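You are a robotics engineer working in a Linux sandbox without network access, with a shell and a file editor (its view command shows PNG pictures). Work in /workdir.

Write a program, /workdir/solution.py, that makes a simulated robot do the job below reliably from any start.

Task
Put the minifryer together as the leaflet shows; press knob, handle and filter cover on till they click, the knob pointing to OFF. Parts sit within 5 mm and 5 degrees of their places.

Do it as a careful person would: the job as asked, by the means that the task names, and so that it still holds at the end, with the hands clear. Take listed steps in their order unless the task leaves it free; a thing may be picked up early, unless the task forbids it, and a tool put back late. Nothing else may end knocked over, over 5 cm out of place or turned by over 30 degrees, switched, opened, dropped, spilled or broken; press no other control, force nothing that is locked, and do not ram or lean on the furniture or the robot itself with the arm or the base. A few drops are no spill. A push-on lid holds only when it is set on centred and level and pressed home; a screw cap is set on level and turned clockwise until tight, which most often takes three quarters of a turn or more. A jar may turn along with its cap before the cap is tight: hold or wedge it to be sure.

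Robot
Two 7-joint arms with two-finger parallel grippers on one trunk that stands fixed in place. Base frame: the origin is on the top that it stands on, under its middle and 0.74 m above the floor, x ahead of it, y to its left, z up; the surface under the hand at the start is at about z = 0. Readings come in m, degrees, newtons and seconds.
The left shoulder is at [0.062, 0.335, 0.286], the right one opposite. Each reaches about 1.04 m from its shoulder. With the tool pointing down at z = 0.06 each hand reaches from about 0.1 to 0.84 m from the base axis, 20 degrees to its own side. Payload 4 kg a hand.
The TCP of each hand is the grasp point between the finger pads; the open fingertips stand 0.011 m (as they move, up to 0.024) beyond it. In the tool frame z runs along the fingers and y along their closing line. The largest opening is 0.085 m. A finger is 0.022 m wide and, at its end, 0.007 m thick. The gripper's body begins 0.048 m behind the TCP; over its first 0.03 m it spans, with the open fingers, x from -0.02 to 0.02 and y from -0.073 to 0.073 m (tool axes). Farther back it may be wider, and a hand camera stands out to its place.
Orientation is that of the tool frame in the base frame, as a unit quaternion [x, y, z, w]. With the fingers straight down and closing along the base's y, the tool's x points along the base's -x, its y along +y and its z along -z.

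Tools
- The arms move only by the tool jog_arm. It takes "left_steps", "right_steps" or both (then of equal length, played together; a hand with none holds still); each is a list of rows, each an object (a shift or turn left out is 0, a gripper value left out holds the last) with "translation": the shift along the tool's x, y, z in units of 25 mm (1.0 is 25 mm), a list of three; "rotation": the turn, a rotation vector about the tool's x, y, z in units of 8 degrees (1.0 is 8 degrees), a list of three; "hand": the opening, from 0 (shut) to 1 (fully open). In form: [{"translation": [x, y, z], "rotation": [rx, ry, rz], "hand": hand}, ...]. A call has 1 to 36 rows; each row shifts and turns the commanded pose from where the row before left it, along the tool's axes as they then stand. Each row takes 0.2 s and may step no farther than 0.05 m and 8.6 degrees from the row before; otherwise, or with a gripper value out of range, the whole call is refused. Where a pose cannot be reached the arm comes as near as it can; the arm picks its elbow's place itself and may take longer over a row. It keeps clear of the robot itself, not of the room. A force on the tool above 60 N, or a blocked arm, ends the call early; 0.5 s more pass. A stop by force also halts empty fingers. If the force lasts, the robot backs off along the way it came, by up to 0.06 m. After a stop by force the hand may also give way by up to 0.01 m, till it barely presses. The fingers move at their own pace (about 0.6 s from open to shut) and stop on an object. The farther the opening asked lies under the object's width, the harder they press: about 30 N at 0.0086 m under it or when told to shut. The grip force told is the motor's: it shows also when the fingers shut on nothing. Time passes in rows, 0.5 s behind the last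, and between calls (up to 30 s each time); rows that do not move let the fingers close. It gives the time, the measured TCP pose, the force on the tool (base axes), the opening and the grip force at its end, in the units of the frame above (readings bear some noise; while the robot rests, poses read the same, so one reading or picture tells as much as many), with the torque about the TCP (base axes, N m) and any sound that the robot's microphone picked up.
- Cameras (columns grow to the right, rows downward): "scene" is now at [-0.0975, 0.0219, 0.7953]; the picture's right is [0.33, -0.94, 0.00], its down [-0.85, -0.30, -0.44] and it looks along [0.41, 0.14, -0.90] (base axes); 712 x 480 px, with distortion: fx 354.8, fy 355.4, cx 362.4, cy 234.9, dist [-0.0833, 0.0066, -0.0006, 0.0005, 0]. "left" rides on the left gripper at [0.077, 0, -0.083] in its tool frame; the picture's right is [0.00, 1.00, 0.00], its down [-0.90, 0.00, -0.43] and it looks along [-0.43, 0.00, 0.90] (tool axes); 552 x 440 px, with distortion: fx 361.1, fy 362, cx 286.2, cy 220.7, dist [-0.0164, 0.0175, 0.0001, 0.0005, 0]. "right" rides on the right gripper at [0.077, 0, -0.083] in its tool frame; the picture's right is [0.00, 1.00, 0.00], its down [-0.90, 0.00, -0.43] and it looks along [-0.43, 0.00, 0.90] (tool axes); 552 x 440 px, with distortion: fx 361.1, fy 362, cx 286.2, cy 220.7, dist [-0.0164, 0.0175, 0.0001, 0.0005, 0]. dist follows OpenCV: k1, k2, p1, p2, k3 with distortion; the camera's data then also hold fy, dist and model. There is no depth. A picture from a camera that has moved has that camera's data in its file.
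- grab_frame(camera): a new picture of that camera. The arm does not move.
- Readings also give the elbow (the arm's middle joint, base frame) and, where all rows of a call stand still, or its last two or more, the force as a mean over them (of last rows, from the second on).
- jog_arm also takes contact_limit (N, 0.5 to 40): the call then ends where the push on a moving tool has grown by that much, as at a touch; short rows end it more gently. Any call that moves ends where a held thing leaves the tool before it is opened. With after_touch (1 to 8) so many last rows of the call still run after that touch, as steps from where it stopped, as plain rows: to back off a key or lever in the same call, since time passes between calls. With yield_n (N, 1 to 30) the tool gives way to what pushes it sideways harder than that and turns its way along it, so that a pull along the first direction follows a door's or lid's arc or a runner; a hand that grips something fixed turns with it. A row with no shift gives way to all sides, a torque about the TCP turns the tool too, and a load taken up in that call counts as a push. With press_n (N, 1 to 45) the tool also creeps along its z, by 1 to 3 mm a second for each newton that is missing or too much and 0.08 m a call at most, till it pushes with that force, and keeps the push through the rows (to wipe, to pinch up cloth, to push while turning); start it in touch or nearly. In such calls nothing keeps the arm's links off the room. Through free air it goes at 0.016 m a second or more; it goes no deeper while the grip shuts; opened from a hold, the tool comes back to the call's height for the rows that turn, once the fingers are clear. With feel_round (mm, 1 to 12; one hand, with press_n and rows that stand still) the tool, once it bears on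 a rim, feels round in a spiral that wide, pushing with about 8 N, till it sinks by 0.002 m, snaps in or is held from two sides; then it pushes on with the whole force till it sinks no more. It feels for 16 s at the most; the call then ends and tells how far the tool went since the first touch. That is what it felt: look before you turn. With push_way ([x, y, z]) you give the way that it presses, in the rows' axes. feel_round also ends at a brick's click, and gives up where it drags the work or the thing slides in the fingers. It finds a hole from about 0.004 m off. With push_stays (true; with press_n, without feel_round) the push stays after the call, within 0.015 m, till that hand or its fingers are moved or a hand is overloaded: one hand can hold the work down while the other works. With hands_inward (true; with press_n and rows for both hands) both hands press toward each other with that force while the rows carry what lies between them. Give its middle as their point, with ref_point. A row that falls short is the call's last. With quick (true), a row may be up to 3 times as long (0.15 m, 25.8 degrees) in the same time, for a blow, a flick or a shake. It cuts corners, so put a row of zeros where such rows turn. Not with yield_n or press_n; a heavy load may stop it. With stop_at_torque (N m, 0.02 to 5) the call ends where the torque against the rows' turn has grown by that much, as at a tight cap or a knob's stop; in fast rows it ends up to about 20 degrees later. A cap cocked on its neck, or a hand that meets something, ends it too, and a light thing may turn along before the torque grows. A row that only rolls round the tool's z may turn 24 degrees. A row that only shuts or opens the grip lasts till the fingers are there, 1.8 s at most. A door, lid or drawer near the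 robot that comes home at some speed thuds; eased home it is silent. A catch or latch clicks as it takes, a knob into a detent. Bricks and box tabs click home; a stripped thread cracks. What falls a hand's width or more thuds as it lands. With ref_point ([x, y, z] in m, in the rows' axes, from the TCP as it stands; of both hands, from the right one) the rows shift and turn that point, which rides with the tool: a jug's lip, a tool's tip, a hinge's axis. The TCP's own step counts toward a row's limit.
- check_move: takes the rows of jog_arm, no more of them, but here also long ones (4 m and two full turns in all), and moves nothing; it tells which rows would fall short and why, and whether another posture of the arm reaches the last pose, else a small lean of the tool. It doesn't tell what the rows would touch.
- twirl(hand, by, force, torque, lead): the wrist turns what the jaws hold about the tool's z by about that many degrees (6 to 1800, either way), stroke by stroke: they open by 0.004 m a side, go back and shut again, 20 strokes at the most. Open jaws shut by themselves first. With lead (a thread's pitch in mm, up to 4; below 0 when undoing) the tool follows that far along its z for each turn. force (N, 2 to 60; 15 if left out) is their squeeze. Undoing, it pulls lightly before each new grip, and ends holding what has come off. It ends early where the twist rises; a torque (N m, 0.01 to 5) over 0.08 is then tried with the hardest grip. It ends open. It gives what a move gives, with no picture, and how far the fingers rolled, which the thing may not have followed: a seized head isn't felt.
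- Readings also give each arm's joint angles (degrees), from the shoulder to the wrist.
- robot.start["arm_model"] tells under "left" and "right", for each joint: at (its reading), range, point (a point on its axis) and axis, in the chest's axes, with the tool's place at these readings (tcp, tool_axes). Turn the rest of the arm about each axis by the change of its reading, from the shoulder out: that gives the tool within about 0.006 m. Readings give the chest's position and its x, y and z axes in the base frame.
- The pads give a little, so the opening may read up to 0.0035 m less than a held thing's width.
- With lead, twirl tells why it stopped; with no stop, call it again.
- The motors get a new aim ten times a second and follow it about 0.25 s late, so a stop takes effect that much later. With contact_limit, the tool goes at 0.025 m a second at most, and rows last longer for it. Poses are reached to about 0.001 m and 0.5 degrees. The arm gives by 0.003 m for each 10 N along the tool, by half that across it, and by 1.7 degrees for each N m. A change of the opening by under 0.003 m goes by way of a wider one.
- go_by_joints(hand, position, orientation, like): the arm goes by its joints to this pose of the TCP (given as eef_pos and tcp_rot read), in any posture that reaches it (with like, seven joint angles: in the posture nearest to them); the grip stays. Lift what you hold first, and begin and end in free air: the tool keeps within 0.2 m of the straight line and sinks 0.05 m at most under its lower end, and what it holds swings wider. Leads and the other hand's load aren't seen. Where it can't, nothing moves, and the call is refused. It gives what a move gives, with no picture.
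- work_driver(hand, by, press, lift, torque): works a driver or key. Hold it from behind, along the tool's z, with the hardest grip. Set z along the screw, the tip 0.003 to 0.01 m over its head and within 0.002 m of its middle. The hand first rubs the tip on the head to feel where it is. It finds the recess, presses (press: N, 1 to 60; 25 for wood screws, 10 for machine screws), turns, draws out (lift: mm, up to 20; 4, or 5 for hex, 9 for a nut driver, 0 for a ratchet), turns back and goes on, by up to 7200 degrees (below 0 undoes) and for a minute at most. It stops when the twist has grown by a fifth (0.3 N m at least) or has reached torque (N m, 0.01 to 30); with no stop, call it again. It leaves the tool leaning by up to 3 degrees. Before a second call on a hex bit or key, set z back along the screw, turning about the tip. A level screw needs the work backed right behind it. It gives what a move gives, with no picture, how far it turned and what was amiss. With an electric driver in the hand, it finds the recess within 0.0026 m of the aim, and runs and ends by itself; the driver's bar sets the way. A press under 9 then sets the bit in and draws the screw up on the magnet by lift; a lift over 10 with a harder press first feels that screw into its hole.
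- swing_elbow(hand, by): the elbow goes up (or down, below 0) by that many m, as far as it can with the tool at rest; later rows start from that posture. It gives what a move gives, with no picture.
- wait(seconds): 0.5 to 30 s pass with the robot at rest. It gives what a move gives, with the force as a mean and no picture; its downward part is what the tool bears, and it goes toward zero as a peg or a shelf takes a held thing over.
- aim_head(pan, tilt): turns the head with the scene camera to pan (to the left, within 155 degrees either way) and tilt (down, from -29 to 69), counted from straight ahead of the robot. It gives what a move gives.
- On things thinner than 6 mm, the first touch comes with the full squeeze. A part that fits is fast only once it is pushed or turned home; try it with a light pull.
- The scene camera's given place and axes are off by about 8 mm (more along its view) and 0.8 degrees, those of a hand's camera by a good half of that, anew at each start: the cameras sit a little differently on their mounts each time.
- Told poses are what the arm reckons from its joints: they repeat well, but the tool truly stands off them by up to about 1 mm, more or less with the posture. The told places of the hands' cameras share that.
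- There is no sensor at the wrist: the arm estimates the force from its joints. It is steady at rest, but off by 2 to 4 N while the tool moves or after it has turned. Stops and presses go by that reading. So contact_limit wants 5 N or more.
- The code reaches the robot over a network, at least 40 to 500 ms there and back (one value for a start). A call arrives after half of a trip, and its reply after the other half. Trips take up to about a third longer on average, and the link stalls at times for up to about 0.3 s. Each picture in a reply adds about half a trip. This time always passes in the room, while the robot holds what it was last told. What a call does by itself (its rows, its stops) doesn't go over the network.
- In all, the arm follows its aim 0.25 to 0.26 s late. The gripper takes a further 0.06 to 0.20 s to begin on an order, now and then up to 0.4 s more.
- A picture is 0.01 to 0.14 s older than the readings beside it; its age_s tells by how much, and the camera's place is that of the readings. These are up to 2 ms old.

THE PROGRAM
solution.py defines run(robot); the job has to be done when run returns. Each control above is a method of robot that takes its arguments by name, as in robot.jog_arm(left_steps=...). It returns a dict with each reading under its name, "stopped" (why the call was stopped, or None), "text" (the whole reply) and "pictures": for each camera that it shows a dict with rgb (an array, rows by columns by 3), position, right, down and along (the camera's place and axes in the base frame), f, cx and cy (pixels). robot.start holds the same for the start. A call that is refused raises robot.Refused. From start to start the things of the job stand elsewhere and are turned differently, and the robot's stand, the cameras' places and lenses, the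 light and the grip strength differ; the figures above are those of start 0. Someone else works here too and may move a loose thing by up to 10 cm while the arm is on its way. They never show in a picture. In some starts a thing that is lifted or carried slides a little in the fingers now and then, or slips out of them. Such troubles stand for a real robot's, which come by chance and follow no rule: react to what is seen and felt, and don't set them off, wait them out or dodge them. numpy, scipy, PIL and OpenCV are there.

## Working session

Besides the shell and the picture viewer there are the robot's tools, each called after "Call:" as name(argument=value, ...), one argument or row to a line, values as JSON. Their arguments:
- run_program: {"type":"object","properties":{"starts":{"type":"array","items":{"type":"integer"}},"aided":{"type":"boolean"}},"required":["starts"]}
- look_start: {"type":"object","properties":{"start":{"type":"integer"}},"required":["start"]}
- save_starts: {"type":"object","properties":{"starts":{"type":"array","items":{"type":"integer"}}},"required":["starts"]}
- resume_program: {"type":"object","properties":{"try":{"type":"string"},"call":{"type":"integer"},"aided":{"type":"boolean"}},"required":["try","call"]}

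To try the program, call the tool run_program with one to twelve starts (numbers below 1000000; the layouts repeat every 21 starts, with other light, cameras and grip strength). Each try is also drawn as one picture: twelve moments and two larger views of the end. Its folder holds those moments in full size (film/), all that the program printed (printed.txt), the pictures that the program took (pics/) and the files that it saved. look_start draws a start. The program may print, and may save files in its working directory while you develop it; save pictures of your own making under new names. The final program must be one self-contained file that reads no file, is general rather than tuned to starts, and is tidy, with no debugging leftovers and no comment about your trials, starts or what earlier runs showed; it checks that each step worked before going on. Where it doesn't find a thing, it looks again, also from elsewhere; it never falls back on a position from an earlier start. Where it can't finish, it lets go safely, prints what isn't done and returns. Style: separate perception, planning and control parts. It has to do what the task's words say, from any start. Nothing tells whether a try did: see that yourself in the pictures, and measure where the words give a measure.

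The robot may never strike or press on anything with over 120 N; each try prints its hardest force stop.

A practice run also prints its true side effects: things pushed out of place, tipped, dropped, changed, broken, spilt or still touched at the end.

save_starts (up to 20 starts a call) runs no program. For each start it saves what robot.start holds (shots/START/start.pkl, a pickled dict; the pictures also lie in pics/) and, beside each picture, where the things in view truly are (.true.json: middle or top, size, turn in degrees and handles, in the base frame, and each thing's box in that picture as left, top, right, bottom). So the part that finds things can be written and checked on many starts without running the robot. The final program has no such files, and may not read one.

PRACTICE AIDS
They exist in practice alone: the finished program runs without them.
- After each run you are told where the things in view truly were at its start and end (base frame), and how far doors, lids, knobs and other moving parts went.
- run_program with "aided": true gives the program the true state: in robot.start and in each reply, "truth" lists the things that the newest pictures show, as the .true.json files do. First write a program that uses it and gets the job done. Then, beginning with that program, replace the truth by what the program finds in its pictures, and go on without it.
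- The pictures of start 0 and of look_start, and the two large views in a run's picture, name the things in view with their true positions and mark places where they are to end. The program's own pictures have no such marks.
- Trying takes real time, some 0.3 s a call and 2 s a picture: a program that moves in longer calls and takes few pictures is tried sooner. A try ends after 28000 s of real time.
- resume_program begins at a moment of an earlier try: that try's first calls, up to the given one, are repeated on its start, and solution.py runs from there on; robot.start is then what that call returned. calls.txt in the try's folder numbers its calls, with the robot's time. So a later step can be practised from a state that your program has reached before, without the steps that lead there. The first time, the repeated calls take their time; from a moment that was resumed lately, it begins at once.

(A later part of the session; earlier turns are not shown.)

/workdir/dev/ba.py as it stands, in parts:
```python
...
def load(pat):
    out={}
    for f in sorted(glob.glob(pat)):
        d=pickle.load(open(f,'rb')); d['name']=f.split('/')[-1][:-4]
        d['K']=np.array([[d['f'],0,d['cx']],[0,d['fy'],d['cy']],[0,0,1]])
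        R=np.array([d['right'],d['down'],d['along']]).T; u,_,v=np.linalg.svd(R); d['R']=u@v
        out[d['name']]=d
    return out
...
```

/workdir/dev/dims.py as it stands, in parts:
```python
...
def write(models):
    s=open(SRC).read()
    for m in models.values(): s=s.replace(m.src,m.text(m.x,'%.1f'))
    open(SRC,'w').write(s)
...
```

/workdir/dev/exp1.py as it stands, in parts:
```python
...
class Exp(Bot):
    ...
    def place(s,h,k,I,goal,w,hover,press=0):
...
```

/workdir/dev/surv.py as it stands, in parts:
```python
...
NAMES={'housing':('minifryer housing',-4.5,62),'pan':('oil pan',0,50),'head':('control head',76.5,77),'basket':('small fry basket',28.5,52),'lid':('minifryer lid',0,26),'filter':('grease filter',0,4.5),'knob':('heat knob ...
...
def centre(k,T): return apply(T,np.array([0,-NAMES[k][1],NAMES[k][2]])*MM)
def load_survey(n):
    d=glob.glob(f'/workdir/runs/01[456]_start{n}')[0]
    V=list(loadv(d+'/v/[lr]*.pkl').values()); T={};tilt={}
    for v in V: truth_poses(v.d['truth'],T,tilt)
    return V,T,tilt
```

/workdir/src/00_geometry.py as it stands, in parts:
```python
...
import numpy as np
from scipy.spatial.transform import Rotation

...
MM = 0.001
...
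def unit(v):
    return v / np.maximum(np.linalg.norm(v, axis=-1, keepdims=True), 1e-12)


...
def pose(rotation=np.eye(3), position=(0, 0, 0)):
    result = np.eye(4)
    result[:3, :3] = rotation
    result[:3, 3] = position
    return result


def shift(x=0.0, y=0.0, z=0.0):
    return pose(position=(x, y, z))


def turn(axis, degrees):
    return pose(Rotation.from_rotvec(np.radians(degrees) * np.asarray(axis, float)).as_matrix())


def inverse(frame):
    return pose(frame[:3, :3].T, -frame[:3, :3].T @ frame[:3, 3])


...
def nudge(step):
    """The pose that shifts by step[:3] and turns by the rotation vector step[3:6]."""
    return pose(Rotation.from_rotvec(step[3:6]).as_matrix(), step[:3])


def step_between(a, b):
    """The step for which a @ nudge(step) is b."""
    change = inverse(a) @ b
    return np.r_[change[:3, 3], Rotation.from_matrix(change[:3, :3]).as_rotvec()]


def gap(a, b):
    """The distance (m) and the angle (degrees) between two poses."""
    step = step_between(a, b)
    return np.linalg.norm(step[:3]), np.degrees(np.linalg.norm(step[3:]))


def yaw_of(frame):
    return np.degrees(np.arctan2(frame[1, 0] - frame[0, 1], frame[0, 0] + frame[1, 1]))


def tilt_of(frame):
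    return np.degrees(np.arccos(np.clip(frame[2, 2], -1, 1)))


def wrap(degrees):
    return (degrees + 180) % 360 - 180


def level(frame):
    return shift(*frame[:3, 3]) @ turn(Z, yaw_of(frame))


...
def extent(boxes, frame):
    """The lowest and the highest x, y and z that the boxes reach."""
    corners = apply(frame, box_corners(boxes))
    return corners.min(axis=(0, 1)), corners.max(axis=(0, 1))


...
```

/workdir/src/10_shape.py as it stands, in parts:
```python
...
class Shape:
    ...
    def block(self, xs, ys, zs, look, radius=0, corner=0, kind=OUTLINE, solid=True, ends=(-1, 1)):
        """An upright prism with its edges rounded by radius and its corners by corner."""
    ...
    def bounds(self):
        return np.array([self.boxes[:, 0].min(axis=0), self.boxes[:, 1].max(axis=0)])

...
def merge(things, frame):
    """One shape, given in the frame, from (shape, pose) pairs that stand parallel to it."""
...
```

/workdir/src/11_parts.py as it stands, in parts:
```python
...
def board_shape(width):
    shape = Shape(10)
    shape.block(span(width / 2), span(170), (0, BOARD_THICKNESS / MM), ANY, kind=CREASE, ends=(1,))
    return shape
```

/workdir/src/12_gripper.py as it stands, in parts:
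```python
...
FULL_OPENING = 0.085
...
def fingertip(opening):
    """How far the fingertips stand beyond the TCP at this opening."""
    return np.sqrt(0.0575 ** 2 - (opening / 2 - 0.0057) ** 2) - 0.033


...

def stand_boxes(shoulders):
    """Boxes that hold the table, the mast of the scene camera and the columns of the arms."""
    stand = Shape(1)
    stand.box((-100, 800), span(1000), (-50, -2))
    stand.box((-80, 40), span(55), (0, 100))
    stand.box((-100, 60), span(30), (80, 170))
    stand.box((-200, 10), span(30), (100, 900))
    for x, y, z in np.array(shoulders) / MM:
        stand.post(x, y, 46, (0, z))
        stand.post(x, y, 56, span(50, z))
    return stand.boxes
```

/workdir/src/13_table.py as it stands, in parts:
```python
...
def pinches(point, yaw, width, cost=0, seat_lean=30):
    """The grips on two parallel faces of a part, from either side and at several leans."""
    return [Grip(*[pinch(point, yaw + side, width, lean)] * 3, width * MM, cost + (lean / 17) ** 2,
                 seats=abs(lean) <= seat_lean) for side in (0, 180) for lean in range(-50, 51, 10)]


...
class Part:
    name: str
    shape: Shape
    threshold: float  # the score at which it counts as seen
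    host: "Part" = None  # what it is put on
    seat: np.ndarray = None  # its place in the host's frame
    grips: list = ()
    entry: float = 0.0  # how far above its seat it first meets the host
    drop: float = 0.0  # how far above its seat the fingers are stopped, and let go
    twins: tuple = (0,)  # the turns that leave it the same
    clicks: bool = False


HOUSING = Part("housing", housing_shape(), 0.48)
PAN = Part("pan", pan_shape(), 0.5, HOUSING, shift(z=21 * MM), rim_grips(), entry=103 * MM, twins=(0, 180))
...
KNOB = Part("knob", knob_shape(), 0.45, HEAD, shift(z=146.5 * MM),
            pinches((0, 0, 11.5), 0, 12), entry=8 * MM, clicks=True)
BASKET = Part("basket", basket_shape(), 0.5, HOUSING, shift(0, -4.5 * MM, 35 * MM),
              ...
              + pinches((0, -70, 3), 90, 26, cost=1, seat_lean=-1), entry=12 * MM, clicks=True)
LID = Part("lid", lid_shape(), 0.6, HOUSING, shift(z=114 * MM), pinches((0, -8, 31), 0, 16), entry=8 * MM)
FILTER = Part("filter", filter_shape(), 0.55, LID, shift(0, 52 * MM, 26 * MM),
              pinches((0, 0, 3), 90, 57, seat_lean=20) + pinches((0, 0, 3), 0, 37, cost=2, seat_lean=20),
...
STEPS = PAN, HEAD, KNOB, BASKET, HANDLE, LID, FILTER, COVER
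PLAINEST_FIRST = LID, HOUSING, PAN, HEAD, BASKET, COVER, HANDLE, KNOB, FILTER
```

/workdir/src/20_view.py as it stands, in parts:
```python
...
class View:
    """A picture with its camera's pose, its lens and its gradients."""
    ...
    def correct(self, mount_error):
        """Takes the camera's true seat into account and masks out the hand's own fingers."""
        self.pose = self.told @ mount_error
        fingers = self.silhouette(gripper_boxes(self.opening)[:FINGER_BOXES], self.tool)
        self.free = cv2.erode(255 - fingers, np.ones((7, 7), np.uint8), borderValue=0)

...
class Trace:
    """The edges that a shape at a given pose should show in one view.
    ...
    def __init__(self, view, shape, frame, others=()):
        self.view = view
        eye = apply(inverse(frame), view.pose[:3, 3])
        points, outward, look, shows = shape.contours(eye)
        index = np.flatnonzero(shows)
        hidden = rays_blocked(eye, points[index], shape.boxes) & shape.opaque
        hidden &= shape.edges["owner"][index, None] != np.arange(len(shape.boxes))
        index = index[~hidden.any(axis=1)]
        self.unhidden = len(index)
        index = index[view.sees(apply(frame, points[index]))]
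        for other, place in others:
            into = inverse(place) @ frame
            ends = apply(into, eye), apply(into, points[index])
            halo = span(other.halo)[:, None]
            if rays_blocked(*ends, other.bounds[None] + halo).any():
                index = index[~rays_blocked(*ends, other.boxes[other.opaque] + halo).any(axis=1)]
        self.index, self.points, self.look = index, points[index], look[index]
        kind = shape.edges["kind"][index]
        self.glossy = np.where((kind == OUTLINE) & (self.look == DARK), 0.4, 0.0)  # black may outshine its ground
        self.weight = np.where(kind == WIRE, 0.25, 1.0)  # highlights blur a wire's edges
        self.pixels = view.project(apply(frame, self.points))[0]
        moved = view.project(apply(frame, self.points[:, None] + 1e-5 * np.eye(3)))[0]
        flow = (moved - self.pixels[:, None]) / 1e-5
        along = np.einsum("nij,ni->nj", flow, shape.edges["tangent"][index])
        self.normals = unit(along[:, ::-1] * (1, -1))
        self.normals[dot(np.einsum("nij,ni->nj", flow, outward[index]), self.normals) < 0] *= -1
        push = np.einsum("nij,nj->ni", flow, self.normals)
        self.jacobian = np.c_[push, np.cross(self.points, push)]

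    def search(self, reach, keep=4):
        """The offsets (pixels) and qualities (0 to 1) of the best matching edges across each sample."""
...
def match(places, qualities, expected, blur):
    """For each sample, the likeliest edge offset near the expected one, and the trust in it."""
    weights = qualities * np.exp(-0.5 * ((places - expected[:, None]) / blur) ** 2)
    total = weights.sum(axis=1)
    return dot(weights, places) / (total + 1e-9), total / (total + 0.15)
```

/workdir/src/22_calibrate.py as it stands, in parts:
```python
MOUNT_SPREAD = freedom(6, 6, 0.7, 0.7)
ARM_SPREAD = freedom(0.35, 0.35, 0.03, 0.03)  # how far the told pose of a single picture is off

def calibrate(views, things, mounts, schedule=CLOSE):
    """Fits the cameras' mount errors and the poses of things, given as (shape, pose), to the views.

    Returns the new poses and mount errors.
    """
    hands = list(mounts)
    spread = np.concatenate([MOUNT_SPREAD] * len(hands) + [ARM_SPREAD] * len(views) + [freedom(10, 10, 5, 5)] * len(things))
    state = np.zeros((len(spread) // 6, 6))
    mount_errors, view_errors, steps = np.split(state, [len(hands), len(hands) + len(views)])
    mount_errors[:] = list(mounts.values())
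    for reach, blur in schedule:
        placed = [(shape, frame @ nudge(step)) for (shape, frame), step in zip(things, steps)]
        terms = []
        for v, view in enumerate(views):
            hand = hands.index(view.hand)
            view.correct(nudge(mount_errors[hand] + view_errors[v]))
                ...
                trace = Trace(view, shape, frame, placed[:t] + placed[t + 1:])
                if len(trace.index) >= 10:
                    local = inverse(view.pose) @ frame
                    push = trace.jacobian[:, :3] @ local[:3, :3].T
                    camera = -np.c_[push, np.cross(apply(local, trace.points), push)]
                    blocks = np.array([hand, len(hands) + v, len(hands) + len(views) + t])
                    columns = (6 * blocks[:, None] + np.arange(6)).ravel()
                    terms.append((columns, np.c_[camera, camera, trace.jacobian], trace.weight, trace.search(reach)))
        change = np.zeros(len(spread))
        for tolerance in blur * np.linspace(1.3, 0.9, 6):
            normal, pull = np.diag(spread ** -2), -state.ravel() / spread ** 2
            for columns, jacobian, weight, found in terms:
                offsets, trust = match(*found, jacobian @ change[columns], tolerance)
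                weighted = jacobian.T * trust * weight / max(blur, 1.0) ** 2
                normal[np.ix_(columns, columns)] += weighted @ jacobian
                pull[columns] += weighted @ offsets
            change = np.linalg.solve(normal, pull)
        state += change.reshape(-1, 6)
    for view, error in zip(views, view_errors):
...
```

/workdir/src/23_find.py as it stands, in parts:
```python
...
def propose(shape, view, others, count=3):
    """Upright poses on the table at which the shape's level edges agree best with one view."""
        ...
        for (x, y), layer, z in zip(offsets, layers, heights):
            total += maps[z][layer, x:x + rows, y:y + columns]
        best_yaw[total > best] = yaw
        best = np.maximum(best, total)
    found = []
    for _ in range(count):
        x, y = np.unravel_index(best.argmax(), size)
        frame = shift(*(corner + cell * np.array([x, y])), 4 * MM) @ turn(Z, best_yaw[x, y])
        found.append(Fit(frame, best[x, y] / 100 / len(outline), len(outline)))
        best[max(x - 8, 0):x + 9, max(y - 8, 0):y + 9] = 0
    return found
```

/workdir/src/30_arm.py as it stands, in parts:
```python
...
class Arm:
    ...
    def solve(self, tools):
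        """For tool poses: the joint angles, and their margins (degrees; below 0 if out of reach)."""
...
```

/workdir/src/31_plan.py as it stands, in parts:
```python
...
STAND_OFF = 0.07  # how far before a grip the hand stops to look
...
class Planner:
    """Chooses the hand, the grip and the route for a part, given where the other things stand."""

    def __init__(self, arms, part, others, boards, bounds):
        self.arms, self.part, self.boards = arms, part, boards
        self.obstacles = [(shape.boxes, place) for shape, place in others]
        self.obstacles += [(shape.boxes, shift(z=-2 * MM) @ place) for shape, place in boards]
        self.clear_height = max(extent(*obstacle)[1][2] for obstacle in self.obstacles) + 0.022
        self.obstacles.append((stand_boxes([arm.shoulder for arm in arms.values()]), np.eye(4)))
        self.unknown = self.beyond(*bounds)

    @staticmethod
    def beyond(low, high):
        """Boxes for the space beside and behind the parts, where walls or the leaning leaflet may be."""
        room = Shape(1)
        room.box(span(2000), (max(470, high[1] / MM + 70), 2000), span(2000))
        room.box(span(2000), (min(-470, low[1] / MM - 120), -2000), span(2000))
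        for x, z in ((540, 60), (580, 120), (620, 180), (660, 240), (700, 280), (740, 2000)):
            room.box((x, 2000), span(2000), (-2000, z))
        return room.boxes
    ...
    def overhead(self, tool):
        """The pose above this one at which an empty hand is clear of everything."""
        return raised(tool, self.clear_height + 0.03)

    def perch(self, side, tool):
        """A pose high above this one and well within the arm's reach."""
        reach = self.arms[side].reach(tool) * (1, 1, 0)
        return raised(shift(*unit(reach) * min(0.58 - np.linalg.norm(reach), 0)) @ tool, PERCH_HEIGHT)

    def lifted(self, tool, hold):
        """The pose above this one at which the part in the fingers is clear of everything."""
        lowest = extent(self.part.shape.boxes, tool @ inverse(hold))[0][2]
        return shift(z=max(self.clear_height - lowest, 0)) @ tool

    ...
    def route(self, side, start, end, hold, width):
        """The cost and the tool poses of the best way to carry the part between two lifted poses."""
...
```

View /tmp/a.png

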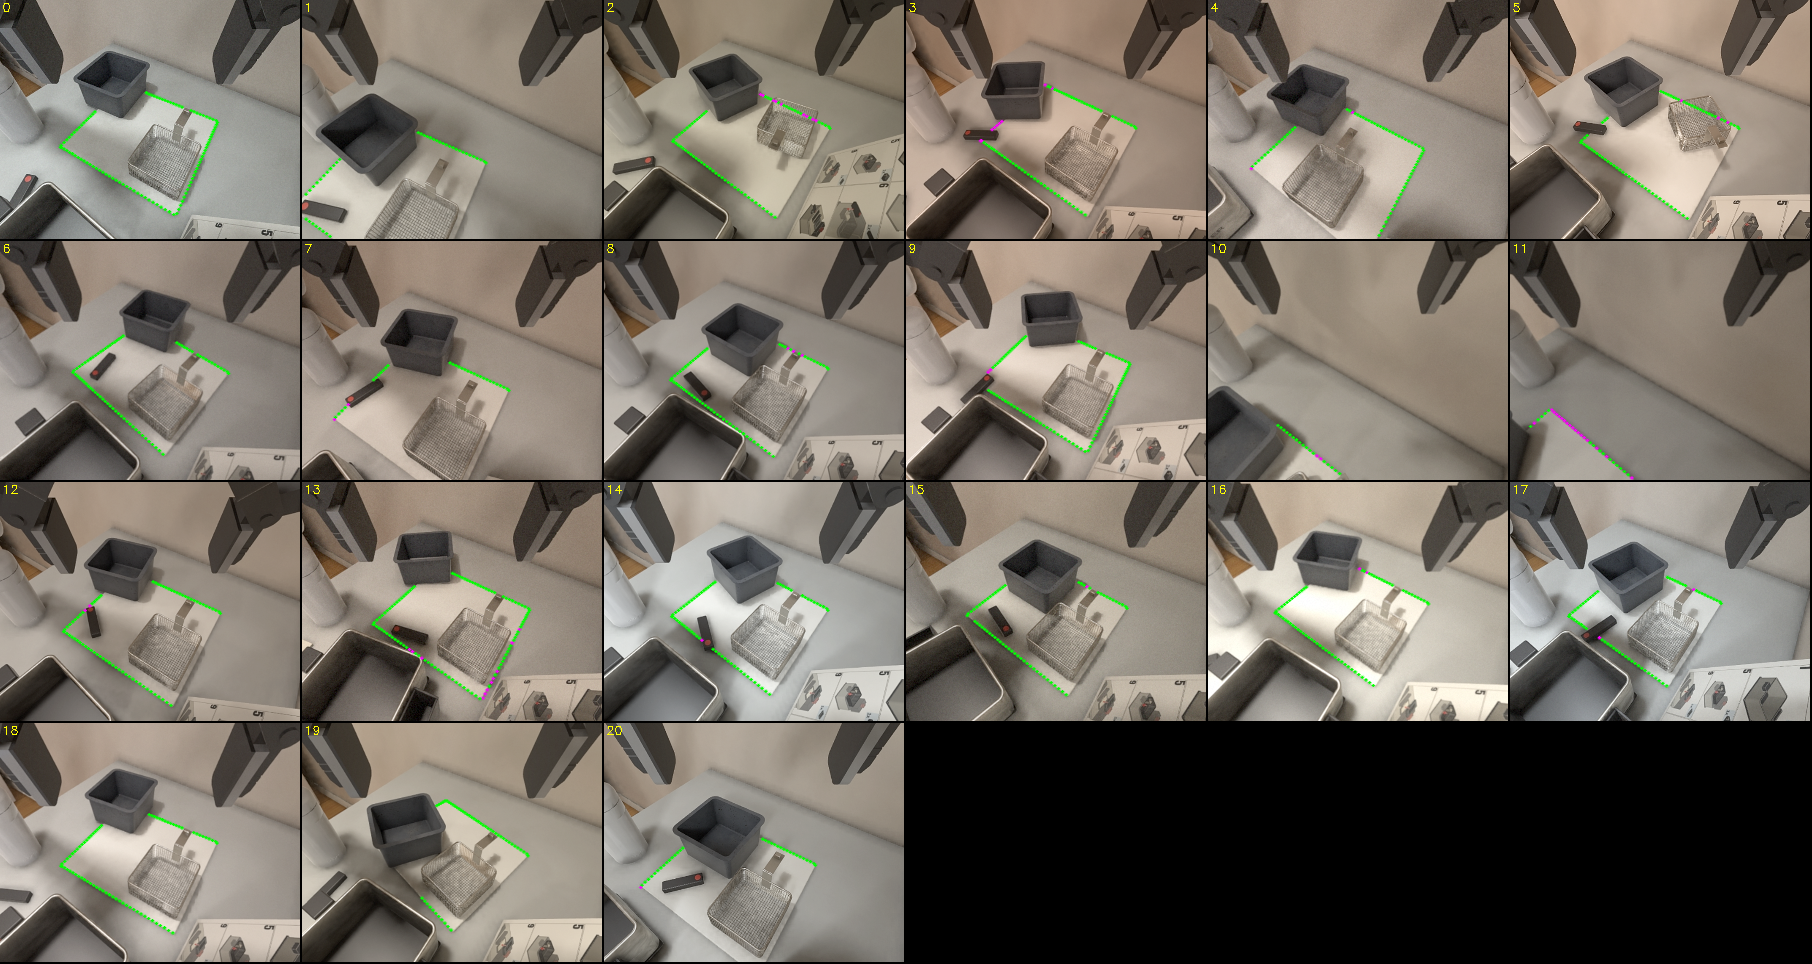

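```bash
cd /workdir && cat > src/21_fit.py <<'EOF'
@dataclass
class Fit:
    frame: np.ndarray
    score: float  # the share of the expected edges that were found
    cover: float  # how much of the shape was in sight, counted in whole views

    @property
    def evidence(self):
        return self.score * min(1.0, self.cover / 0.6)


WIDE = ((16, 6.0), (10, 3.0), (5, 1.5), (3, 0.9), (3, 0.7))  # search reach and tolerance, in pixels
CLOSE = WIDE[1:]
FINE = WIDE[2:]


def prior(shifts, turns, about=np.eye(4)):
    """The stiffness that lets a pose be off by so many mm along, and degrees round, the axes of about."""
    axes = about[:3, :3].T
    carry = np.block([[axes, np.cross(about[:3, 3], axes)], [np.zeros((3, 3)), axes]])
    carry /= np.r_[np.multiply(shifts, MM), np.radians(turns)][:, None]
    return carry.T @ carry


def upright_prior(across, height, tilt, yaw):
    return prior((across, across, height), (tilt, tilt, yaw))


def judge(shape, frame, views, others=()):
    found, whole = [], 1
    for view in views:
        trace = Trace(view, shape, frame, others)
        if len(trace.index):
            places, qualities = trace.search(3)
            found.extend((qualities * np.exp(-0.5 * (places / trace.slack[:, None]) ** 2)).max(axis=1))
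            whole = max(whole, trace.unhidden)
    return Fit(frame, float(np.sum(found)) / (len(found) + 5), len(found) / whole)


def fit_edges(shape, guess, views, stiffness, others=(), schedule=CLOSE):
    """Moves a shape from the guess till its edges lie on those of the views."""
    frame = guess
    for reach, blur in schedule:
        traces = [trace for trace in (Trace(view, shape, frame, others) for view in views) if len(trace.index)]
        if not traces:
            break
        jacobian = np.concatenate([trace.jacobian for trace in traces])
        weight = np.concatenate([trace.weight for trace in traces]) / max(blur, 1.0) ** 2
        places, qualities = (np.concatenate(found) for found in zip(*(trace.search(reach) for trace in traces)))
        away, step = step_between(guess, frame), np.zeros(6)
        for tolerance in blur * np.linspace(1.3, 0.9, 6):
            offsets, trust = match(places, qualities, jacobian @ step, tolerance)
            weighted = jacobian.T * trust * weight
            step = np.linalg.solve(weighted @ jacobian + stiffness, weighted @ offsets - stiffness @ away)
        frame = frame @ nudge(step)
    return judge(shape, frame, views, others)


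EOF
python - <<'EOF'
s=open('/workdir/src/20_view.py').read()
s=s.replace("        self.jacobian = np.c_[push, np.cross(self.points, push)]\n","        self.jacobian = np.c_[push, np.cross(self.points, push)]\n        self.slack = np.hypot(0.95, 0.4 * MM * np.linalg.norm(push, axis=1))  # pixels\n")
open('/workdir/src/20_view.py','w').write(s)
s=open('/workdir/src/22_calibrate.py').read()
s=s.replace("MOUNT_SPREAD = freedom","MOUNT_PRIOR = upright_prior").replace("ARM_SPREAD = freedom","ARM_PRIOR = upright_prior")
s=s.replace("    spread = np.concatenate([MOUNT_SPREAD] * len(hands) + [ARM_SPREAD] * len(views) + [freedom(10, 10, 5, 5)] * len(things))","    priors = [MOUNT_PRIOR] * len(hands) + [ARM_PRIOR] * len(views) + [upright_prior(10, 10, 5, 5)] * len(things)\n    stiffness = block_diag(*priors)")
s=s.replace("np.zeros((len(spread) // 6, 6))","np.zeros((len(priors), 6))").replace("np.zeros(len(spread))","np.zeros(state.size)").replace("np.diag(spread ** -2), -state.ravel() / spread ** 2","stiffness.copy(), -stiffness @ state.ravel()")
open('/workdir/src/22_calibrate.py','w').write(s)
s=open('/workdir/src/00_geometry.py').read()
s=s.replace("from scipy.spatial","from scipy.linalg import block_diag\nfrom scipy.spatial")
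open('/workdir/src/00_geometry.py','w').write(s)
s=open('/workdir/src/23_find.py').read()
s=s.replace("len(outline), len(outline))","len(outline), 1)")
s+='''def find(shape, views, others, stiffness=upright_prior(4, 4, 5, 5), tries=10):
    """The pose on the table at which the shape fits the views best."""
    proposals = sorted((fit for view in views for fit in propose(shape, view, others)), key=lambda fit: -fit.score)
    fits = [fit_edges(shape, proposal.frame, views, stiffness, others) for proposal in proposals[:tries]]
    return max(fits, key=lambda fit: fit.evidence, default=Fit(np.eye(4), 0, 0))


'''
open('/workdir/src/23_find.py','w').write(s)
s=open('/workdir/src/12_gripper.py').read()
s=s.replace('''def stand_boxes(shoulders):
    """Boxes that hold the table''','''def stand_shape(shoulders):
    """Boxes that hold the table''').replace("    return stand.boxes","    return stand").replace("(-50, -2))","(-50, -2), opaque=False)")
open('/workdir/src/12_gripper.py','w').write(s)
s=open('/workdir/src/31_plan.py').read()
old=s[s.index("    def __init__(self, arms"):s.index("    @staticmethod")]
s=s.replace(old,'''    def __init__(self, arms, part, scene):
        self.arms, self.part, self.boards = arms, part, scene.boards
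        self.obstacles = [(other.shape.boxes, place) for other, place in scene.places.items() if other is not part]
        self.clear_height = max(extent(*obstacle)[1][2] for obstacle in self.obstacles) + 0.022
        self.obstacles += [(shape.boxes, shift(z=-2 * MM) @ place) for shape, place in scene.boards]
        self.obstacles.append((scene.stand.boxes, np.eye(4)))
        self.unknown = self.beyond(*scene.bounds)

''')
open('/workdir/src/31_plan.py','w').write(s)
EOF
cat > src/24_scene.py <<'EOF'
def nearest_twin(part, frame, like):
    return min((frame @ turn(Z, twin) for twin in part.twins), key=lambda twin: gap(twin, like)[1])


class Scene:
    """Where things stand, as far as the pictures have told."""

    def __init__(self, shoulders):
        self.stand = stand_shape(list(shoulders.values()))
        self.mounts = {side: np.zeros(6) for side in shoulders}
        self.places = {}
        self.fryer = [HOUSING]  # the parts that are together
        self.boards = []
        self.bounds = np.zeros((2, 3))  # of all the places where parts were seen

    def others(self, *parts):
        things = [(other.shape, place) for other, place in self.places.items() if other not in parts]
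        return things + [(self.stand, np.eye(4))]

    def seat(self, part):
        """Where the part belongs, given where its host stands."""
        return level(self.places[part.host]) @ part.seat

    def misfit(self, part):
        """The step from the part's seat to where it is."""
        return step_between(self.seat(part), nearest_twin(part, self.places[part], self.seat(part)))

    def survey(self, views):
        """Calibrates the hands' cameras, and finds the parts and the boards that they may lie on."""
        for part in PLAINEST_FIRST[:2]:
            fit = max((find(part.shape, [view], self.others()) for view in views), key=lambda f: f.score * f.cover)
            if fit.evidence > part.threshold:
                self.places[part] = fit.frame
        self.calibrate(views, WIDE[:1] + WIDE)
        self.places.clear()
        for part in PLAINEST_FIRST:
            self.locate(part, views)
        self.calibrate(views, FINE)
        self.boards = []
        for board in board_shape(330), board_shape(300):
            fit = find(board, views, self.others() + self.boards, upright_prior(4, 4, 0.1, 3))
            if fit.evidence > 0.58:
                self.boards.append((board, shift(z=-fit.frame[2, 3]) @ level(fit.frame)))

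    def calibrate(self, views, schedule):
        things = [(part.shape, place) for part, place in self.places.items()]
        places, self.mounts = calibrate(views, things, self.mounts, schedule)
        self.places = dict(zip(self.places, places))

    def locate(self, part, views):
        """Looks for a loose part anywhere in the views; tells whether it was found."""
        others = self.others(part)
        fit = find(part.shape, views, others)
        if fit.cover:
            middle = shift(*part.shape.bounds.mean(axis=0))
            guesses = [fit.frame @ middle @ turn(Z, yaw) @ inverse(middle) for yaw in range(0, 360, part.lookalike)]
            fits = [fit_edges(part.shape, guess, views, upright_prior(3, 3, 5, 10), others) for guess in guesses]
            fit = max(fits, key=lambda f: f.evidence)
        if fit.evidence < part.threshold:
            return False
        self.places[part] = fit.frame
        low, high = extent(part.shape.boxes, fit.frame)
        self.bounds = np.minimum(self.bounds[0], low), np.maximum(self.bounds[1], high)
        return True

    def track(self, part, views, stiffness=upright_prior(1.5, 0.5, 0.7, 3)):
        """Refines the place of a part; tells whether it still stands there."""
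        fit = fit_edges(part.shape, self.places[part], views, stiffness, self.others(part))
        if fit.cover < 0.1:
            return True
        if fit.score < 0.85 * part.threshold:
            return False
        self.places[part] = fit.frame
        return True

    def track_fryer(self, views):
        """Follows the parts that are together as one body; tells whether they were seen."""
        frame, others = self.places[HOUSING], self.others(*self.fryer)
        whole = merge([(part.shape, nearest_twin(part, self.places[part], frame)) for part in self.fryer], frame)
        fit = fit_edges(whole, frame, views, upright_prior(1, 0.3, 0.1, 0.5), others, FINE)
        if fit.cover < 0.1:
            return True
        if fit.score < 0.35:
            fit = find(whole, views, others, upright_prior(4, 4, 1, 4))
            if fit.evidence < 0.4:
                return False
        for part in self.fryer:
            self.places[part] = fit.frame @ inverse(frame) @ self.places[part]
        return True

    def track_held(self, part, held, view):
        """The pose in the tool frame of a part in the fingers, which was last at held; None if it is not seen."""
        pads = shift(z=fingertip(view.opening) - 8 * MM)
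        others, about = self.others(part), inverse(held) @ pads
        best = fit_edges(part.shape, view.tool @ held, [view], prior((1, 1, 0.3), (0.7, 1, 1), about), others, FINE)
        slides = [(0, 0, 0)]
        if best.score < part.threshold:
            slides = itertools.product((0, -7, 7), (0, 7), (0, -10, 10))
        for x, z, swing in slides:
            guess = view.tool @ pads @ shift(x * MM, 0, z * MM) @ turn(Y, swing) @ inverse(about)
            fit = fit_edges(part.shape, guess, [view], prior((4, 1.5, 4), (3, 6, 3), about), others, WIDE)
            if fit.score - 0.04 > best.score:
                best = replace(fit, score=fit.score - 0.04)
        if best.score < 0.6 * part.threshold:
            return None
        self.places[part] = best.frame
        return inverse(view.tool) @ best.frame


EOF
python - <<'EOF'
s=open('/workdir/src/13_table.py').read()
s=s.replace("    clicks: bool = False\n","    lookalike: int = 90  # turned by multiples of this, it may be mistaken for itself\n    clicks: bool = False\n    shy: float = 0.0  # how far in front of its seat it comes down, to pass the control head\n")
s=s.replace("entry=8 * MM, clicks=True)","entry=8 * MM, lookalike=20, clicks=True)")
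s=s.replace("pinches((0, -8, 31), 0, 16), entry=8 * MM)","pinches((0, -8, 31), 0, 16),\n           entry=8 * MM, shy=6 * MM)")
open('/workdir/src/13_table.py','w').write(s)
EOF
cat > src/40_hand.py <<'EOF'
# ======================================================================
# Control
# ======================================================================

MOST_ROWS = 36
FREE_PACE, CARRY_PACE, GENTLE_PACE, TOUCH_PACE = 0.04, 0.025, 0.01, 0.004  # metres a row
TOUCH = 8  # newtons


class Setback(Exception):
    """Something did not go as planned; the step may be tried again."""


class Hand:
    """One arm with its gripper and its camera."""

    def __init__(self, robot, side):
        self.robot, self.side, self.reply = robot, side, robot.start
        chest = pose(np.array(robot.start["chest axes"]).T, robot.start["chest position"])
        self.arm = Arm(robot.start["arm_model"][side], chest)
        self.bias = np.zeros(3)  # from the told place of the tool to the one that its camera is told by
        self.clicked = False

    def call(self, control, **arguments):
        try:
            self.reply = getattr(self.robot, control)(**arguments)
        except self.robot.Refused as refusal:
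            raise Setback(f"the {self.side} arm refused: {refusal}") from refusal
        self.clicked |= any(sound in str(self.reply.get("heard")) for sound in ("snap", "click"))
        return self.reply["stopped"]

    def jog(self, rows, **options):
        return self.call("jog_arm", **{f"{self.side}_steps": rows}, **options)

    @property
    def tool(self):
        axes = Rotation.from_quat(self.reply[f"{self.side}_tcp_rot"]).as_matrix()
        return pose(axes, self.reply[f"{self.side}_eef_pos"] + self.bias)

    @property
    def width(self):
        return float(np.clip(self.reply[f"{self.side}_width"], 0, FULL_OPENING))

    def picture(self):
        self.call("wait", seconds=0.5)
        view = View(self.robot.grab_frame(camera=self.side)["pictures"][self.side], self.side, self.width)
        self.bias = self.bias + view.tool[:3, 3] - self.tool[:3, 3]
        return view

    def follow(self, goals, pace, **options):
        """Moves the tool along straight lines through the goals; returns why it was stopped, or None."""
        poses = [self.tool]
        for goal in goals:
            start, (distance, angle) = poses[-1], gap(poses[-1], goal)
            count = int(max(distance / pace, angle / min(280 * pace, 8))) + 1
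            poses += [start @ nudge(step_between(start, goal) * (i + 1) / count) for i in range(count)]
        steps = [step_between(a, b) for a, b in zip(poses, poses[1:])]
        rows = [{"translation": (step[:3] / 0.025).tolist(), "rotation": (np.degrees(step[3:]) / 8).tolist()}
                for step in steps]
        for first in range(0, len(rows), MOST_ROWS):
            stopped = self.jog(rows[first:first + MOST_ROWS], **options)
            if stopped:
                return stopped
        return None

    def move(self, *goals, pace=FREE_PACE):
        """Moves through free air, and checks that the tool arrived."""
        for _ in range(2):
            stopped = self.follow(goals, pace)
            if stopped:
                raise Setback(f"the {self.side} arm was stopped: {stopped}")
            distance, angle = gap(self.tool, goals[-1])
            if distance < 3 * MM and angle < 1.5:
                return
            if distance > 0.03:
                break
            goals = goals[-1:]
        raise Setback(f"the {self.side} arm fell short of its goal")

    def feel_to(self, *goals, limit=TOUCH):
        """Moves slowly through the goals; tells whether it ended early at a touch."""
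        return bool(self.follow(goals, TOUCH_PACE, contact_limit=limit))

    def travel(self, goal):
        """Brings the empty hand from one pose high in the air to another."""
        if max(gap(self.tool, goal) / np.array([0.005, 2])) < 1:
            return
        stopped = self.call("go_by_joints", hand=self.side, position=goal[:3, 3].tolist(),
                            orientation=Rotation.from_matrix(goal[:3, :3]).as_quat().tolist(),
                            like=self.arm.solve([goal])[0][0].tolist())
        if stopped:
            raise Setback(f"the {self.side} arm was stopped: {stopped}")

    def open(self, width):
        self.jog([{"hand": min(width / FULL_OPENING, 1.0)}, {}, {}])

    def press(self, force, **options):
        """Pushes straight down with the force."""
        self.jog([{}] * 8, press_n=force, push_way=(-self.tool[2, :3]).tolist(), **options)


EOF
cat > src/41_job.py <<'EOF'
# Poses from which the left hand sees the table (x, y, z, yaw, lean); the right hand's are mirrored.
LOOKOUTS = ((0.36, 0.30, 0.42, 80, 15), (0.48, 0.32, 0.40, 125, 15), (0.36, 0.25, 0.42, 180, -10),
            (0.33, 0.15, 0.42, -90, 0), (0.40, 0.10, 0.40, 30, -5))
REST = (0.33, 0.33, 0.76, 180, -50)
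ATTEMPTS = 6


def station(side, x, y, z, yaw, lean):
    mirror = 1 if side == "left" else -1
    return shift(x, mirror * y, z) @ turn(Z, mirror * yaw) @ turn(Y, 180 - lean)


class Job:
    """The steps of the assembly. One hand works at a time, while the other rests out of its way."""

    def __init__(self, robot):
        self.hands = {side: Hand(robot, side) for side in ("left", "right")}
        self.arms = {side: hand.arm for side, hand in self.hands.items()}
        self.scene = Scene({side: arm.shoulder for side, arm in self.arms.items()})
        self.hand = self.hands["right"]
        self.held = None  # the pose, in the tool frame, of the part in the fingers

    # ---- Looking

    def look(self):
        view = self.hand.picture()
        view.correct(nudge(self.scene.mounts[view.hand]))
        return view

    def use(self, side):
        if side != self.hand.side:
            self.rest()
            self.hands[side].reply = self.hand.reply
            self.hand = self.hands[side]
        if self.hand.width < FULL_OPENING - 2 * MM:
            self.hand.open(FULL_OPENING)

    def rest(self):
        self.hand.travel(station(self.hand.side, *REST))

    def tour(self, offset=(0, 0, 0, 0, 0)):
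        views = []
        for side in self.hands:
            self.use(side)
            for lookout in LOOKOUTS:
                self.hand.travel(station(side, *np.add(lookout, offset)))
                views.append(self.look())
        return views

    def survey(self):
        views = []
        for offset in ((0, 0, 0, 0, 0), (-0.06, 0, -0.02, 25, 0), (-0.02, -0.04, 0.03, -25, 0)):
            views += self.tour(offset)
            self.scene.survey(views)
            if len(self.scene.places) == len(PLAINEST_FIRST):
                return

    def look_around(self):
        """Pictures from where the hand is, and from either side of there."""
        here, views = self.hand.tool, [self.look()]
        for side in (1, -1):
            aside = here @ shift(0.05, side * 0.07, -0.04)
            if self.hand.arm.solve([aside])[1][0] > 3:
                self.hand.move(aside)
                views.append(self.look())
        return views

    def search(self, part):
        """Finds a loose part that is no longer where it was."""
        if not self.scene.locate(part, self.look_around()):
            views = self.tour()
            self.scene.track_fryer(views)
            if not self.scene.locate(part, views):
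                raise Setback(f"the {part.name} is not to be seen")

    def watch_held(self, part, grip):
        """Takes a picture and sees how the part lies in the fingers."""
        view = self.look()
        if abs(self.hand.width - grip.width) > 5 * MM:
            raise Setback(f"the {part.name} is not in the fingers")
        held = self.scene.track_held(part, self.held, view)
        if held is None:
            raise Setback(f"the {part.name} is not seen in the fingers")
        self.held = held
        return view

    # ---- Handling

    def tool_for(self, place):
        return place @ inverse(self.held)

    def approach(self, part, plan, planner):
        """Brings the open fingers round the part; tells whether it was still in its place."""
        hand, scene, grip = self.hand, self.scene, plan.grip
        near = scene.places[part] @ grip.take @ shift(z=-STAND_OFF)
        hand.travel(planner.perch(plan.side, near))
        views = [self.look()]
        if not scene.track(part, views):
            return False
        hand.move(planner.overhead(near))
        hand.open(grip.width + 2 * grip.play)
        hand.move(near, pace=CARRY_PACE)
        if not scene.track(part, [self.look()]):
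            return False
        take = scene.places[part] @ grip.take
        if hand.feel_to(take @ shift(z=-0.8 * STAND_OFF), take) and gap(hand.tool, take)[0] > 2.5 * MM:
            raise Setback(f"the fingers met something on their way to the {part.name}")
        return True

    def pick(self, part, plan, planner):
        hand, grip = self.hand, plan.grip
        hand.open(0)
        self.held = inverse(grip.take)
        self.watch_held(part, grip)
        self.held = inverse(grip.hold) @ grip.take @ self.held
        hand.move(planner.lifted(hand.tool, grip.hold), pace=GENTLE_PACE)
        self.watch_held(part, grip)

    def carry(self, part, plan, planner):
        hold = inverse(self.held)
        end = planner.lifted(plan.goal @ shift(y=-part.shy) @ hold, hold)
        _, tools = planner.route(plan.side, planner.lifted(self.hand.tool, hold), end, hold, plan.grip.width)
        if tools is None:
            raise Setback(f"there is no way to carry the {part.name} as it lies in the fingers")
        self.hand.move(*tools, pace=CARRY_PACE)

    def aim(self, part, plan, height):
        """Holds the part at a height over its seat, by a picture that shows both; returns the seat."""
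        scene = self.scene
        view = self.watch_held(part, plan.grip)
        if not scene.track_fryer([view]):
            raise Setback("the fryer is not where it was")
        if part.host is not HOUSING:
            scene.track(part.host, [view], upright_prior(1, 0.2, 0.2, 0.5))
        seat = nearest_twin(part, scene.seat(part), plan.goal)
        self.hand.move(self.tool_for(seat @ shift(0, -part.shy, height)), pace=GENTLE_PACE)
        return seat

    def height_over(self, seat):
        return (inverse(seat) @ self.hand.tool @ self.held)[2, 3]

    def insert(self, part, plan):
        """Lowers the part onto its seat, and presses it home if it has to click."""
        hand = self.hand
        for _ in range(3):
            for clearance in (0.025, 0.006, 0.004):
                seat = self.aim(part, plan, part.entry + clearance)
            hand.clicked = False
            if part is PAN:
                self.lower_pan(seat, plan.grip)
            else:
                hand.feel_to(*(self.tool_for(seat @ shift(z=z)) for z in (part.entry + 0.004, -0.005)))
            if not hand.clicked and self.height_over(seat) > part.drop + 3 * MM:
                hand.press(20 if part.clicks else 10, feel_round=4)
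            if part.clicks and not hand.clicked:
                hand.press(25)
            if hand.clicked if part.clicks else self.height_over(seat) < part.drop + 3 * MM:
                return
            hand.move(shift(z=part.entry + 0.025 - self.height_over(seat)) @ hand.tool, pace=GENTLE_PACE)
        raise Setback(f"the {part.name} would not go home")

    def lower_pan(self, seat, grip):
        """Inside the housing the hand comes upright, so that its outer finger passes the housing's wall."""
        hand, upright = self.hand, inverse(grip.leave) @ grip.hold @ self.held
        outward = shift(*unit(grip.leave[:3, 3] * X) * 4 * MM)
        if hand.feel_to(self.tool_for(seat @ shift(z=0.035))):
            return
        self.held = upright
        hand.move(self.tool_for(seat @ outward @ shift(z=0.035)), pace=GENTLE_PACE)
        hand.feel_to(self.tool_for(seat @ outward @ shift(z=0.015)), self.tool_for(seat @ shift(z=0.005)),
                     self.tool_for(seat @ shift(z=-0.002)), limit=12)

    def release(self, part, plan, planner):
        hand = self.hand
        self.scene.places[part] = hand.tool @ self.held
        hand.open(plan.grip.width + 2 * plan.grip.play)
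        self.held = None
        hand.move(hand.tool @ shift(z=-STAND_OFF), pace=GENTLE_PACE)
        hand.move(planner.overhead(hand.tool))
        hand.open(FULL_OPENING)

    def inspect(self, part, plan, planner):
        """Sees where the part has come to lie."""
        scene, views = self.scene, [self.look()]
        self.hand.move(planner.perch(plan.side, self.hand.tool))
        views += self.look_around()
        scene.places[part] = nearest_twin(part, scene.seat(part), plan.goal) if plan.seats else plan.goal
        scene.track_fryer(views)
        if part.host is not HOUSING:
            scene.track(part.host, views)
        if not scene.track(part, views, upright_prior(3, 3, 3, 3)):
            raise Setback(f"the {part.name} is not where it was put")

    def install(self, part):
        scene, penalties = self.scene, {}
        for _ in range(ATTEMPTS):
            if part not in scene.places:
                self.search(part)
            planner = Planner(self.arms, part, scene)
            plan = planner.plan(scene.places[part], scene.seat(part), penalties)
            if plan is None:
                raise Setback(f"no hand can bring the {part.name} to its place")
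            self.use(plan.side)
            if not self.approach(part, plan, planner):
                self.hand.move(planner.overhead(self.hand.tool), planner.perch(plan.side, self.hand.tool))
                self.hand.open(FULL_OPENING)
                self.search(part)
                continue
            self.pick(part, plan, planner)
            self.carry(part, plan, planner)
            if plan.seats:
                self.insert(part, plan)
            else:
                self.watch_held(part, plan.grip)
                self.hand.move(self.tool_for(plan.goal @ shift(z=0.025)), pace=CARRY_PACE)
                self.hand.feel_to(self.tool_for(plan.goal @ shift(z=-0.01)))
            self.release(part, plan, planner)
            self.inspect(part, plan, planner)
            if plan.seats:
                scene.fryer.append(part)
                return
        raise Setback(f"the {part.name} could not be fitted")

    def run(self):
        try:
            self.survey()
            for part in STEPS:
                self.install(part)
            self.rest()
        except Setback as setback:
            print("Not done:", setback)


def run(robot):
    Job(robot).run()
EOF
cat > dev/t_survey.py <<'EOF'
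from t_plan import *
out={}
for n in (list(map(int,sys.argv[1:])) or range(42,63)):
    V,T,tilt=load_survey(n); arms=arms_of(n); t0=time.time()
    S=Scene({h:a.shoulder for h,a in arms.items()}); S.survey(V); line=''
    for k,p in P.items():
        if p not in S.places: line+=' MISSING '+k; continue
        f=nearest_twin(p,S.places[p],T[k]); e=np.linalg.norm(centre(k,f)-centre(k,T[k]))*1e3; a=wrap(yaw_of(f)-yaw_of(T[k])); t=tilt_of(f)-tilt[k]
        if e>3 or abs(a)>3 or abs(t)>2.5: line+=' %s %.1f %.0f %.1f'%(k,e,a,t)
    print(n%21,round(time.time()-t0),len(S.boards),line)
    out[n]=({k:S.places[p] for k,p in P.items() if p in S.places},S.mounts,[(s.boxes,f) for s,f in S.boards],S.bounds)
if len(sys.argv)==1: pickle.dump(out,open('survey_scene.pkl','wb'))
EOF
cat > dev/t_plan.py <<'EOF'
from surv import *
P={k:globals()[k.upper()] for k in NAMES}
def arms_of(n):
    s=pickle.load(open(glob.glob(f'/workdir/runs/01[456]_start{n}/start.pkl')[0],'rb')); ch=pose(np.array(s['chest axes']).T,s['chest position'])
    return {h:Arm(s['arm_model'][h],ch) for h in ('left','right')}
def scene_of(n):
    arms=arms_of(n); S=Scene({h:a.shoulder for h,a in arms.items()}); F,S.mounts,B,S.bounds=pickle.load(open('/workdir/dev/survey_scene.pkl','rb'))[n]
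    S.places={P[k]:T for k,T in F.items()}; S.boards=[(board_shape(round(b[0,1,0]*2e3)),f) for b,f in B]; return arms,S
if __name__=='__main__':
  print([p.name for p in STEPS])
  for n in range(42,63):
    arms,S=scene_of(n); t0=time.time(); line=''
    for p in STEPS:
        line+=' |'
        for _ in range(3):
            r=Planner(arms,p,S).plan(S.places[p],S.seat(p),{})
            line+=(' %s %2.0f %4.1f'%(r.side[0],180-tilt_of(r.grip.take),r.cost) if r else ' ---------')
            if not r or r.seats: break
            S.places[p]=r.goal; line+=' >'
        S.places[p]=S.seat(p); S.fryer.append(p)
    print('%2d %2.0f'%(n%21,time.time()-t0),line)
EOF
cd dev && python t_survey.py
```

```text
Still running in the background as job /tmp/bash_jobs.1000/68df776972e7 (pid 3460).
```

```bash
cd /workdir/dev && python t_plan.py
```

```text
['pan', 'control head', 'knob', 'basket', 'handle', 'lid', 'filter', 'filter cover']Traceback (most recent call last):
  File "/workdir/dev/t_plan.py", line 12, in <module>
    arms,S=scene_of(n); t0=time.time(); line=''
           ~~~~~~~~^^^
  File "/workdir/dev/t_plan.py", line 7, in scene_of
    arms=arms_of(n); S=Scene({h:a.shoulder for h,a in arms.items()}); F,S.mounts,B,S.bounds=pickle.load(open('/workdir/dev/survey_scene.pkl','rb'))[n]
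                                                                                                        ~~~~^^^^^^^^^^^^^^^^^^^^^^^^^^^^^^^^^^^^^^
FileNotFoundError: [Errno 2] No such file or directory: '/workdir/dev/survey_scene.pkl'
```

```bash
cat /tmp/bash_jobs.1000/68df776972e7/stdout; cd /workdir/dev; timeout 560 python t_plan.py
```

```text
0 37 0  MISSING housing pan 7.9 -1 1.7 MISSING basket MISSING lid MISSING filter MISSING knob MISSING handle MISSING cover
1 31 1  MISSING housing MISSING head MISSING lid MISSING filter MISSING knob MISSING handle MISSING cover
2 30 0  MISSING housing pan 10.4 2 0.6 MISSING head MISSING basket MISSING lid MISSING filter MISSING knob MISSING handle MISSING cover
3 35 1  MISSING housing pan 5.2 -0 -0.3 MISSING head MISSING basket MISSING lid MISSING filter knob 7.2 -0 0.6 handle 4.5 1 -0.2 MISSING cover
4 33 0  MISSING housing MISSING pan MISSING head MISSING basket MISSING lid MISSING filter MISSING knob MISSING handle MISSING cover
5 36 1  MISSING housing pan 4.2 -0 0.8 MISSING head basket 3.6 0 2.4 MISSING lid MISSING filter MISSING knob MISSING handle MISSING cover
6 33 1  MISSING housing MISSING head MISSING basket MISSING lid MISSING filter MISSING knob MISSING handle MISSING cover
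7 33 2  MISSING housing MISSING lid MISSING filter MISSING cover
8 31 1  MISSING housing MISSING head MISSING lid MISSING filter MISSING knob MISSING handle MISSING cover
9 30 0  MISSING housing pan 26.8 -2 1.2 MISSING head MISSING basket MISSING lid MISSING filter MISSING knob MISSING handle MISSING cover
10 35 1  MISSING housing MISSING pan basket 1077.5 -157 4.3 knob 1.6 -5 8.4 MISSING handle
11 35 1  MISSING housing MISSING pan MISSING basket MISSING handle
12 35 1  MISSING housing MISSING head MISSING lid MISSING filter MISSING knob MISSING handle MISSING cover
13 33 1  MISSING housing pan 3.2 -0 -0.2 MISSING head basket 3.8 -0 1.5 MISSING lid MISSING filter MISSING cover
14 35 1  MISSING housing pan 4.4 0 1.0 MISSING head MISSING basket MISSING lid MISSING filter MISSING knob MISSING handle MISSING cover
15 31 0  MISSING housing MISSING pan MISSING head basket 6.1 -1 1.1 MISSING lid MISSING filter MISSING knob MISSING handle MISSING cover
16 31 1  MISSING housing MISSING head MISSING basket MISSING lid MISSING filter MISSING knob MISSING handle MISSING cover
17 33 1  MISSING housing pan 5.1 0 0.7 MISSING head MISSING lid MISSING filter MISSING knob MISSING handle MISSING cover
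18 31 0  MISSING housing pan 8.8 -0 1.2 MISSING head MISSING basket MISSING lid MISSING filter MISSING knob MISSING handle MISSING cover
19 33 0  MISSING housing MISSING pan MISSING head MISSING lid MISSING filter MISSING knob MISSING handle MISSING cover
20 32 0  MISSING housing MISSING pan MISSING head MISSING basket MISSING lid MISSING filter MISSING knob MISSING handle MISSING cover
['pan', 'control head', 'knob', 'basket', 'handle', 'lid', 'filter', 'filter cover']Traceback (most recent call last):
  File "/workdir/dev/t_plan.py", line 16, in <module>
    r=Planner(arms,p,S).plan(S.places[p],S.seat(p),{})
                                         ~~~~~~^^^
  File "/workdir/src/24_scene.py", line 22, in seat
    return level(self.places[part.host]) @ part.seat
                 ~~~~~~~~~~~^^^^^^^^^^^
KeyError: Part(name='housing', shape=<lib.Shape object at 0x7f3c36d57620>, threshold=0.48, host=None, seat=None, grips=(), entry=0.0, drop=0.0, twins=(0,), lookalike=90, clicks=False, shy=0.0)
```

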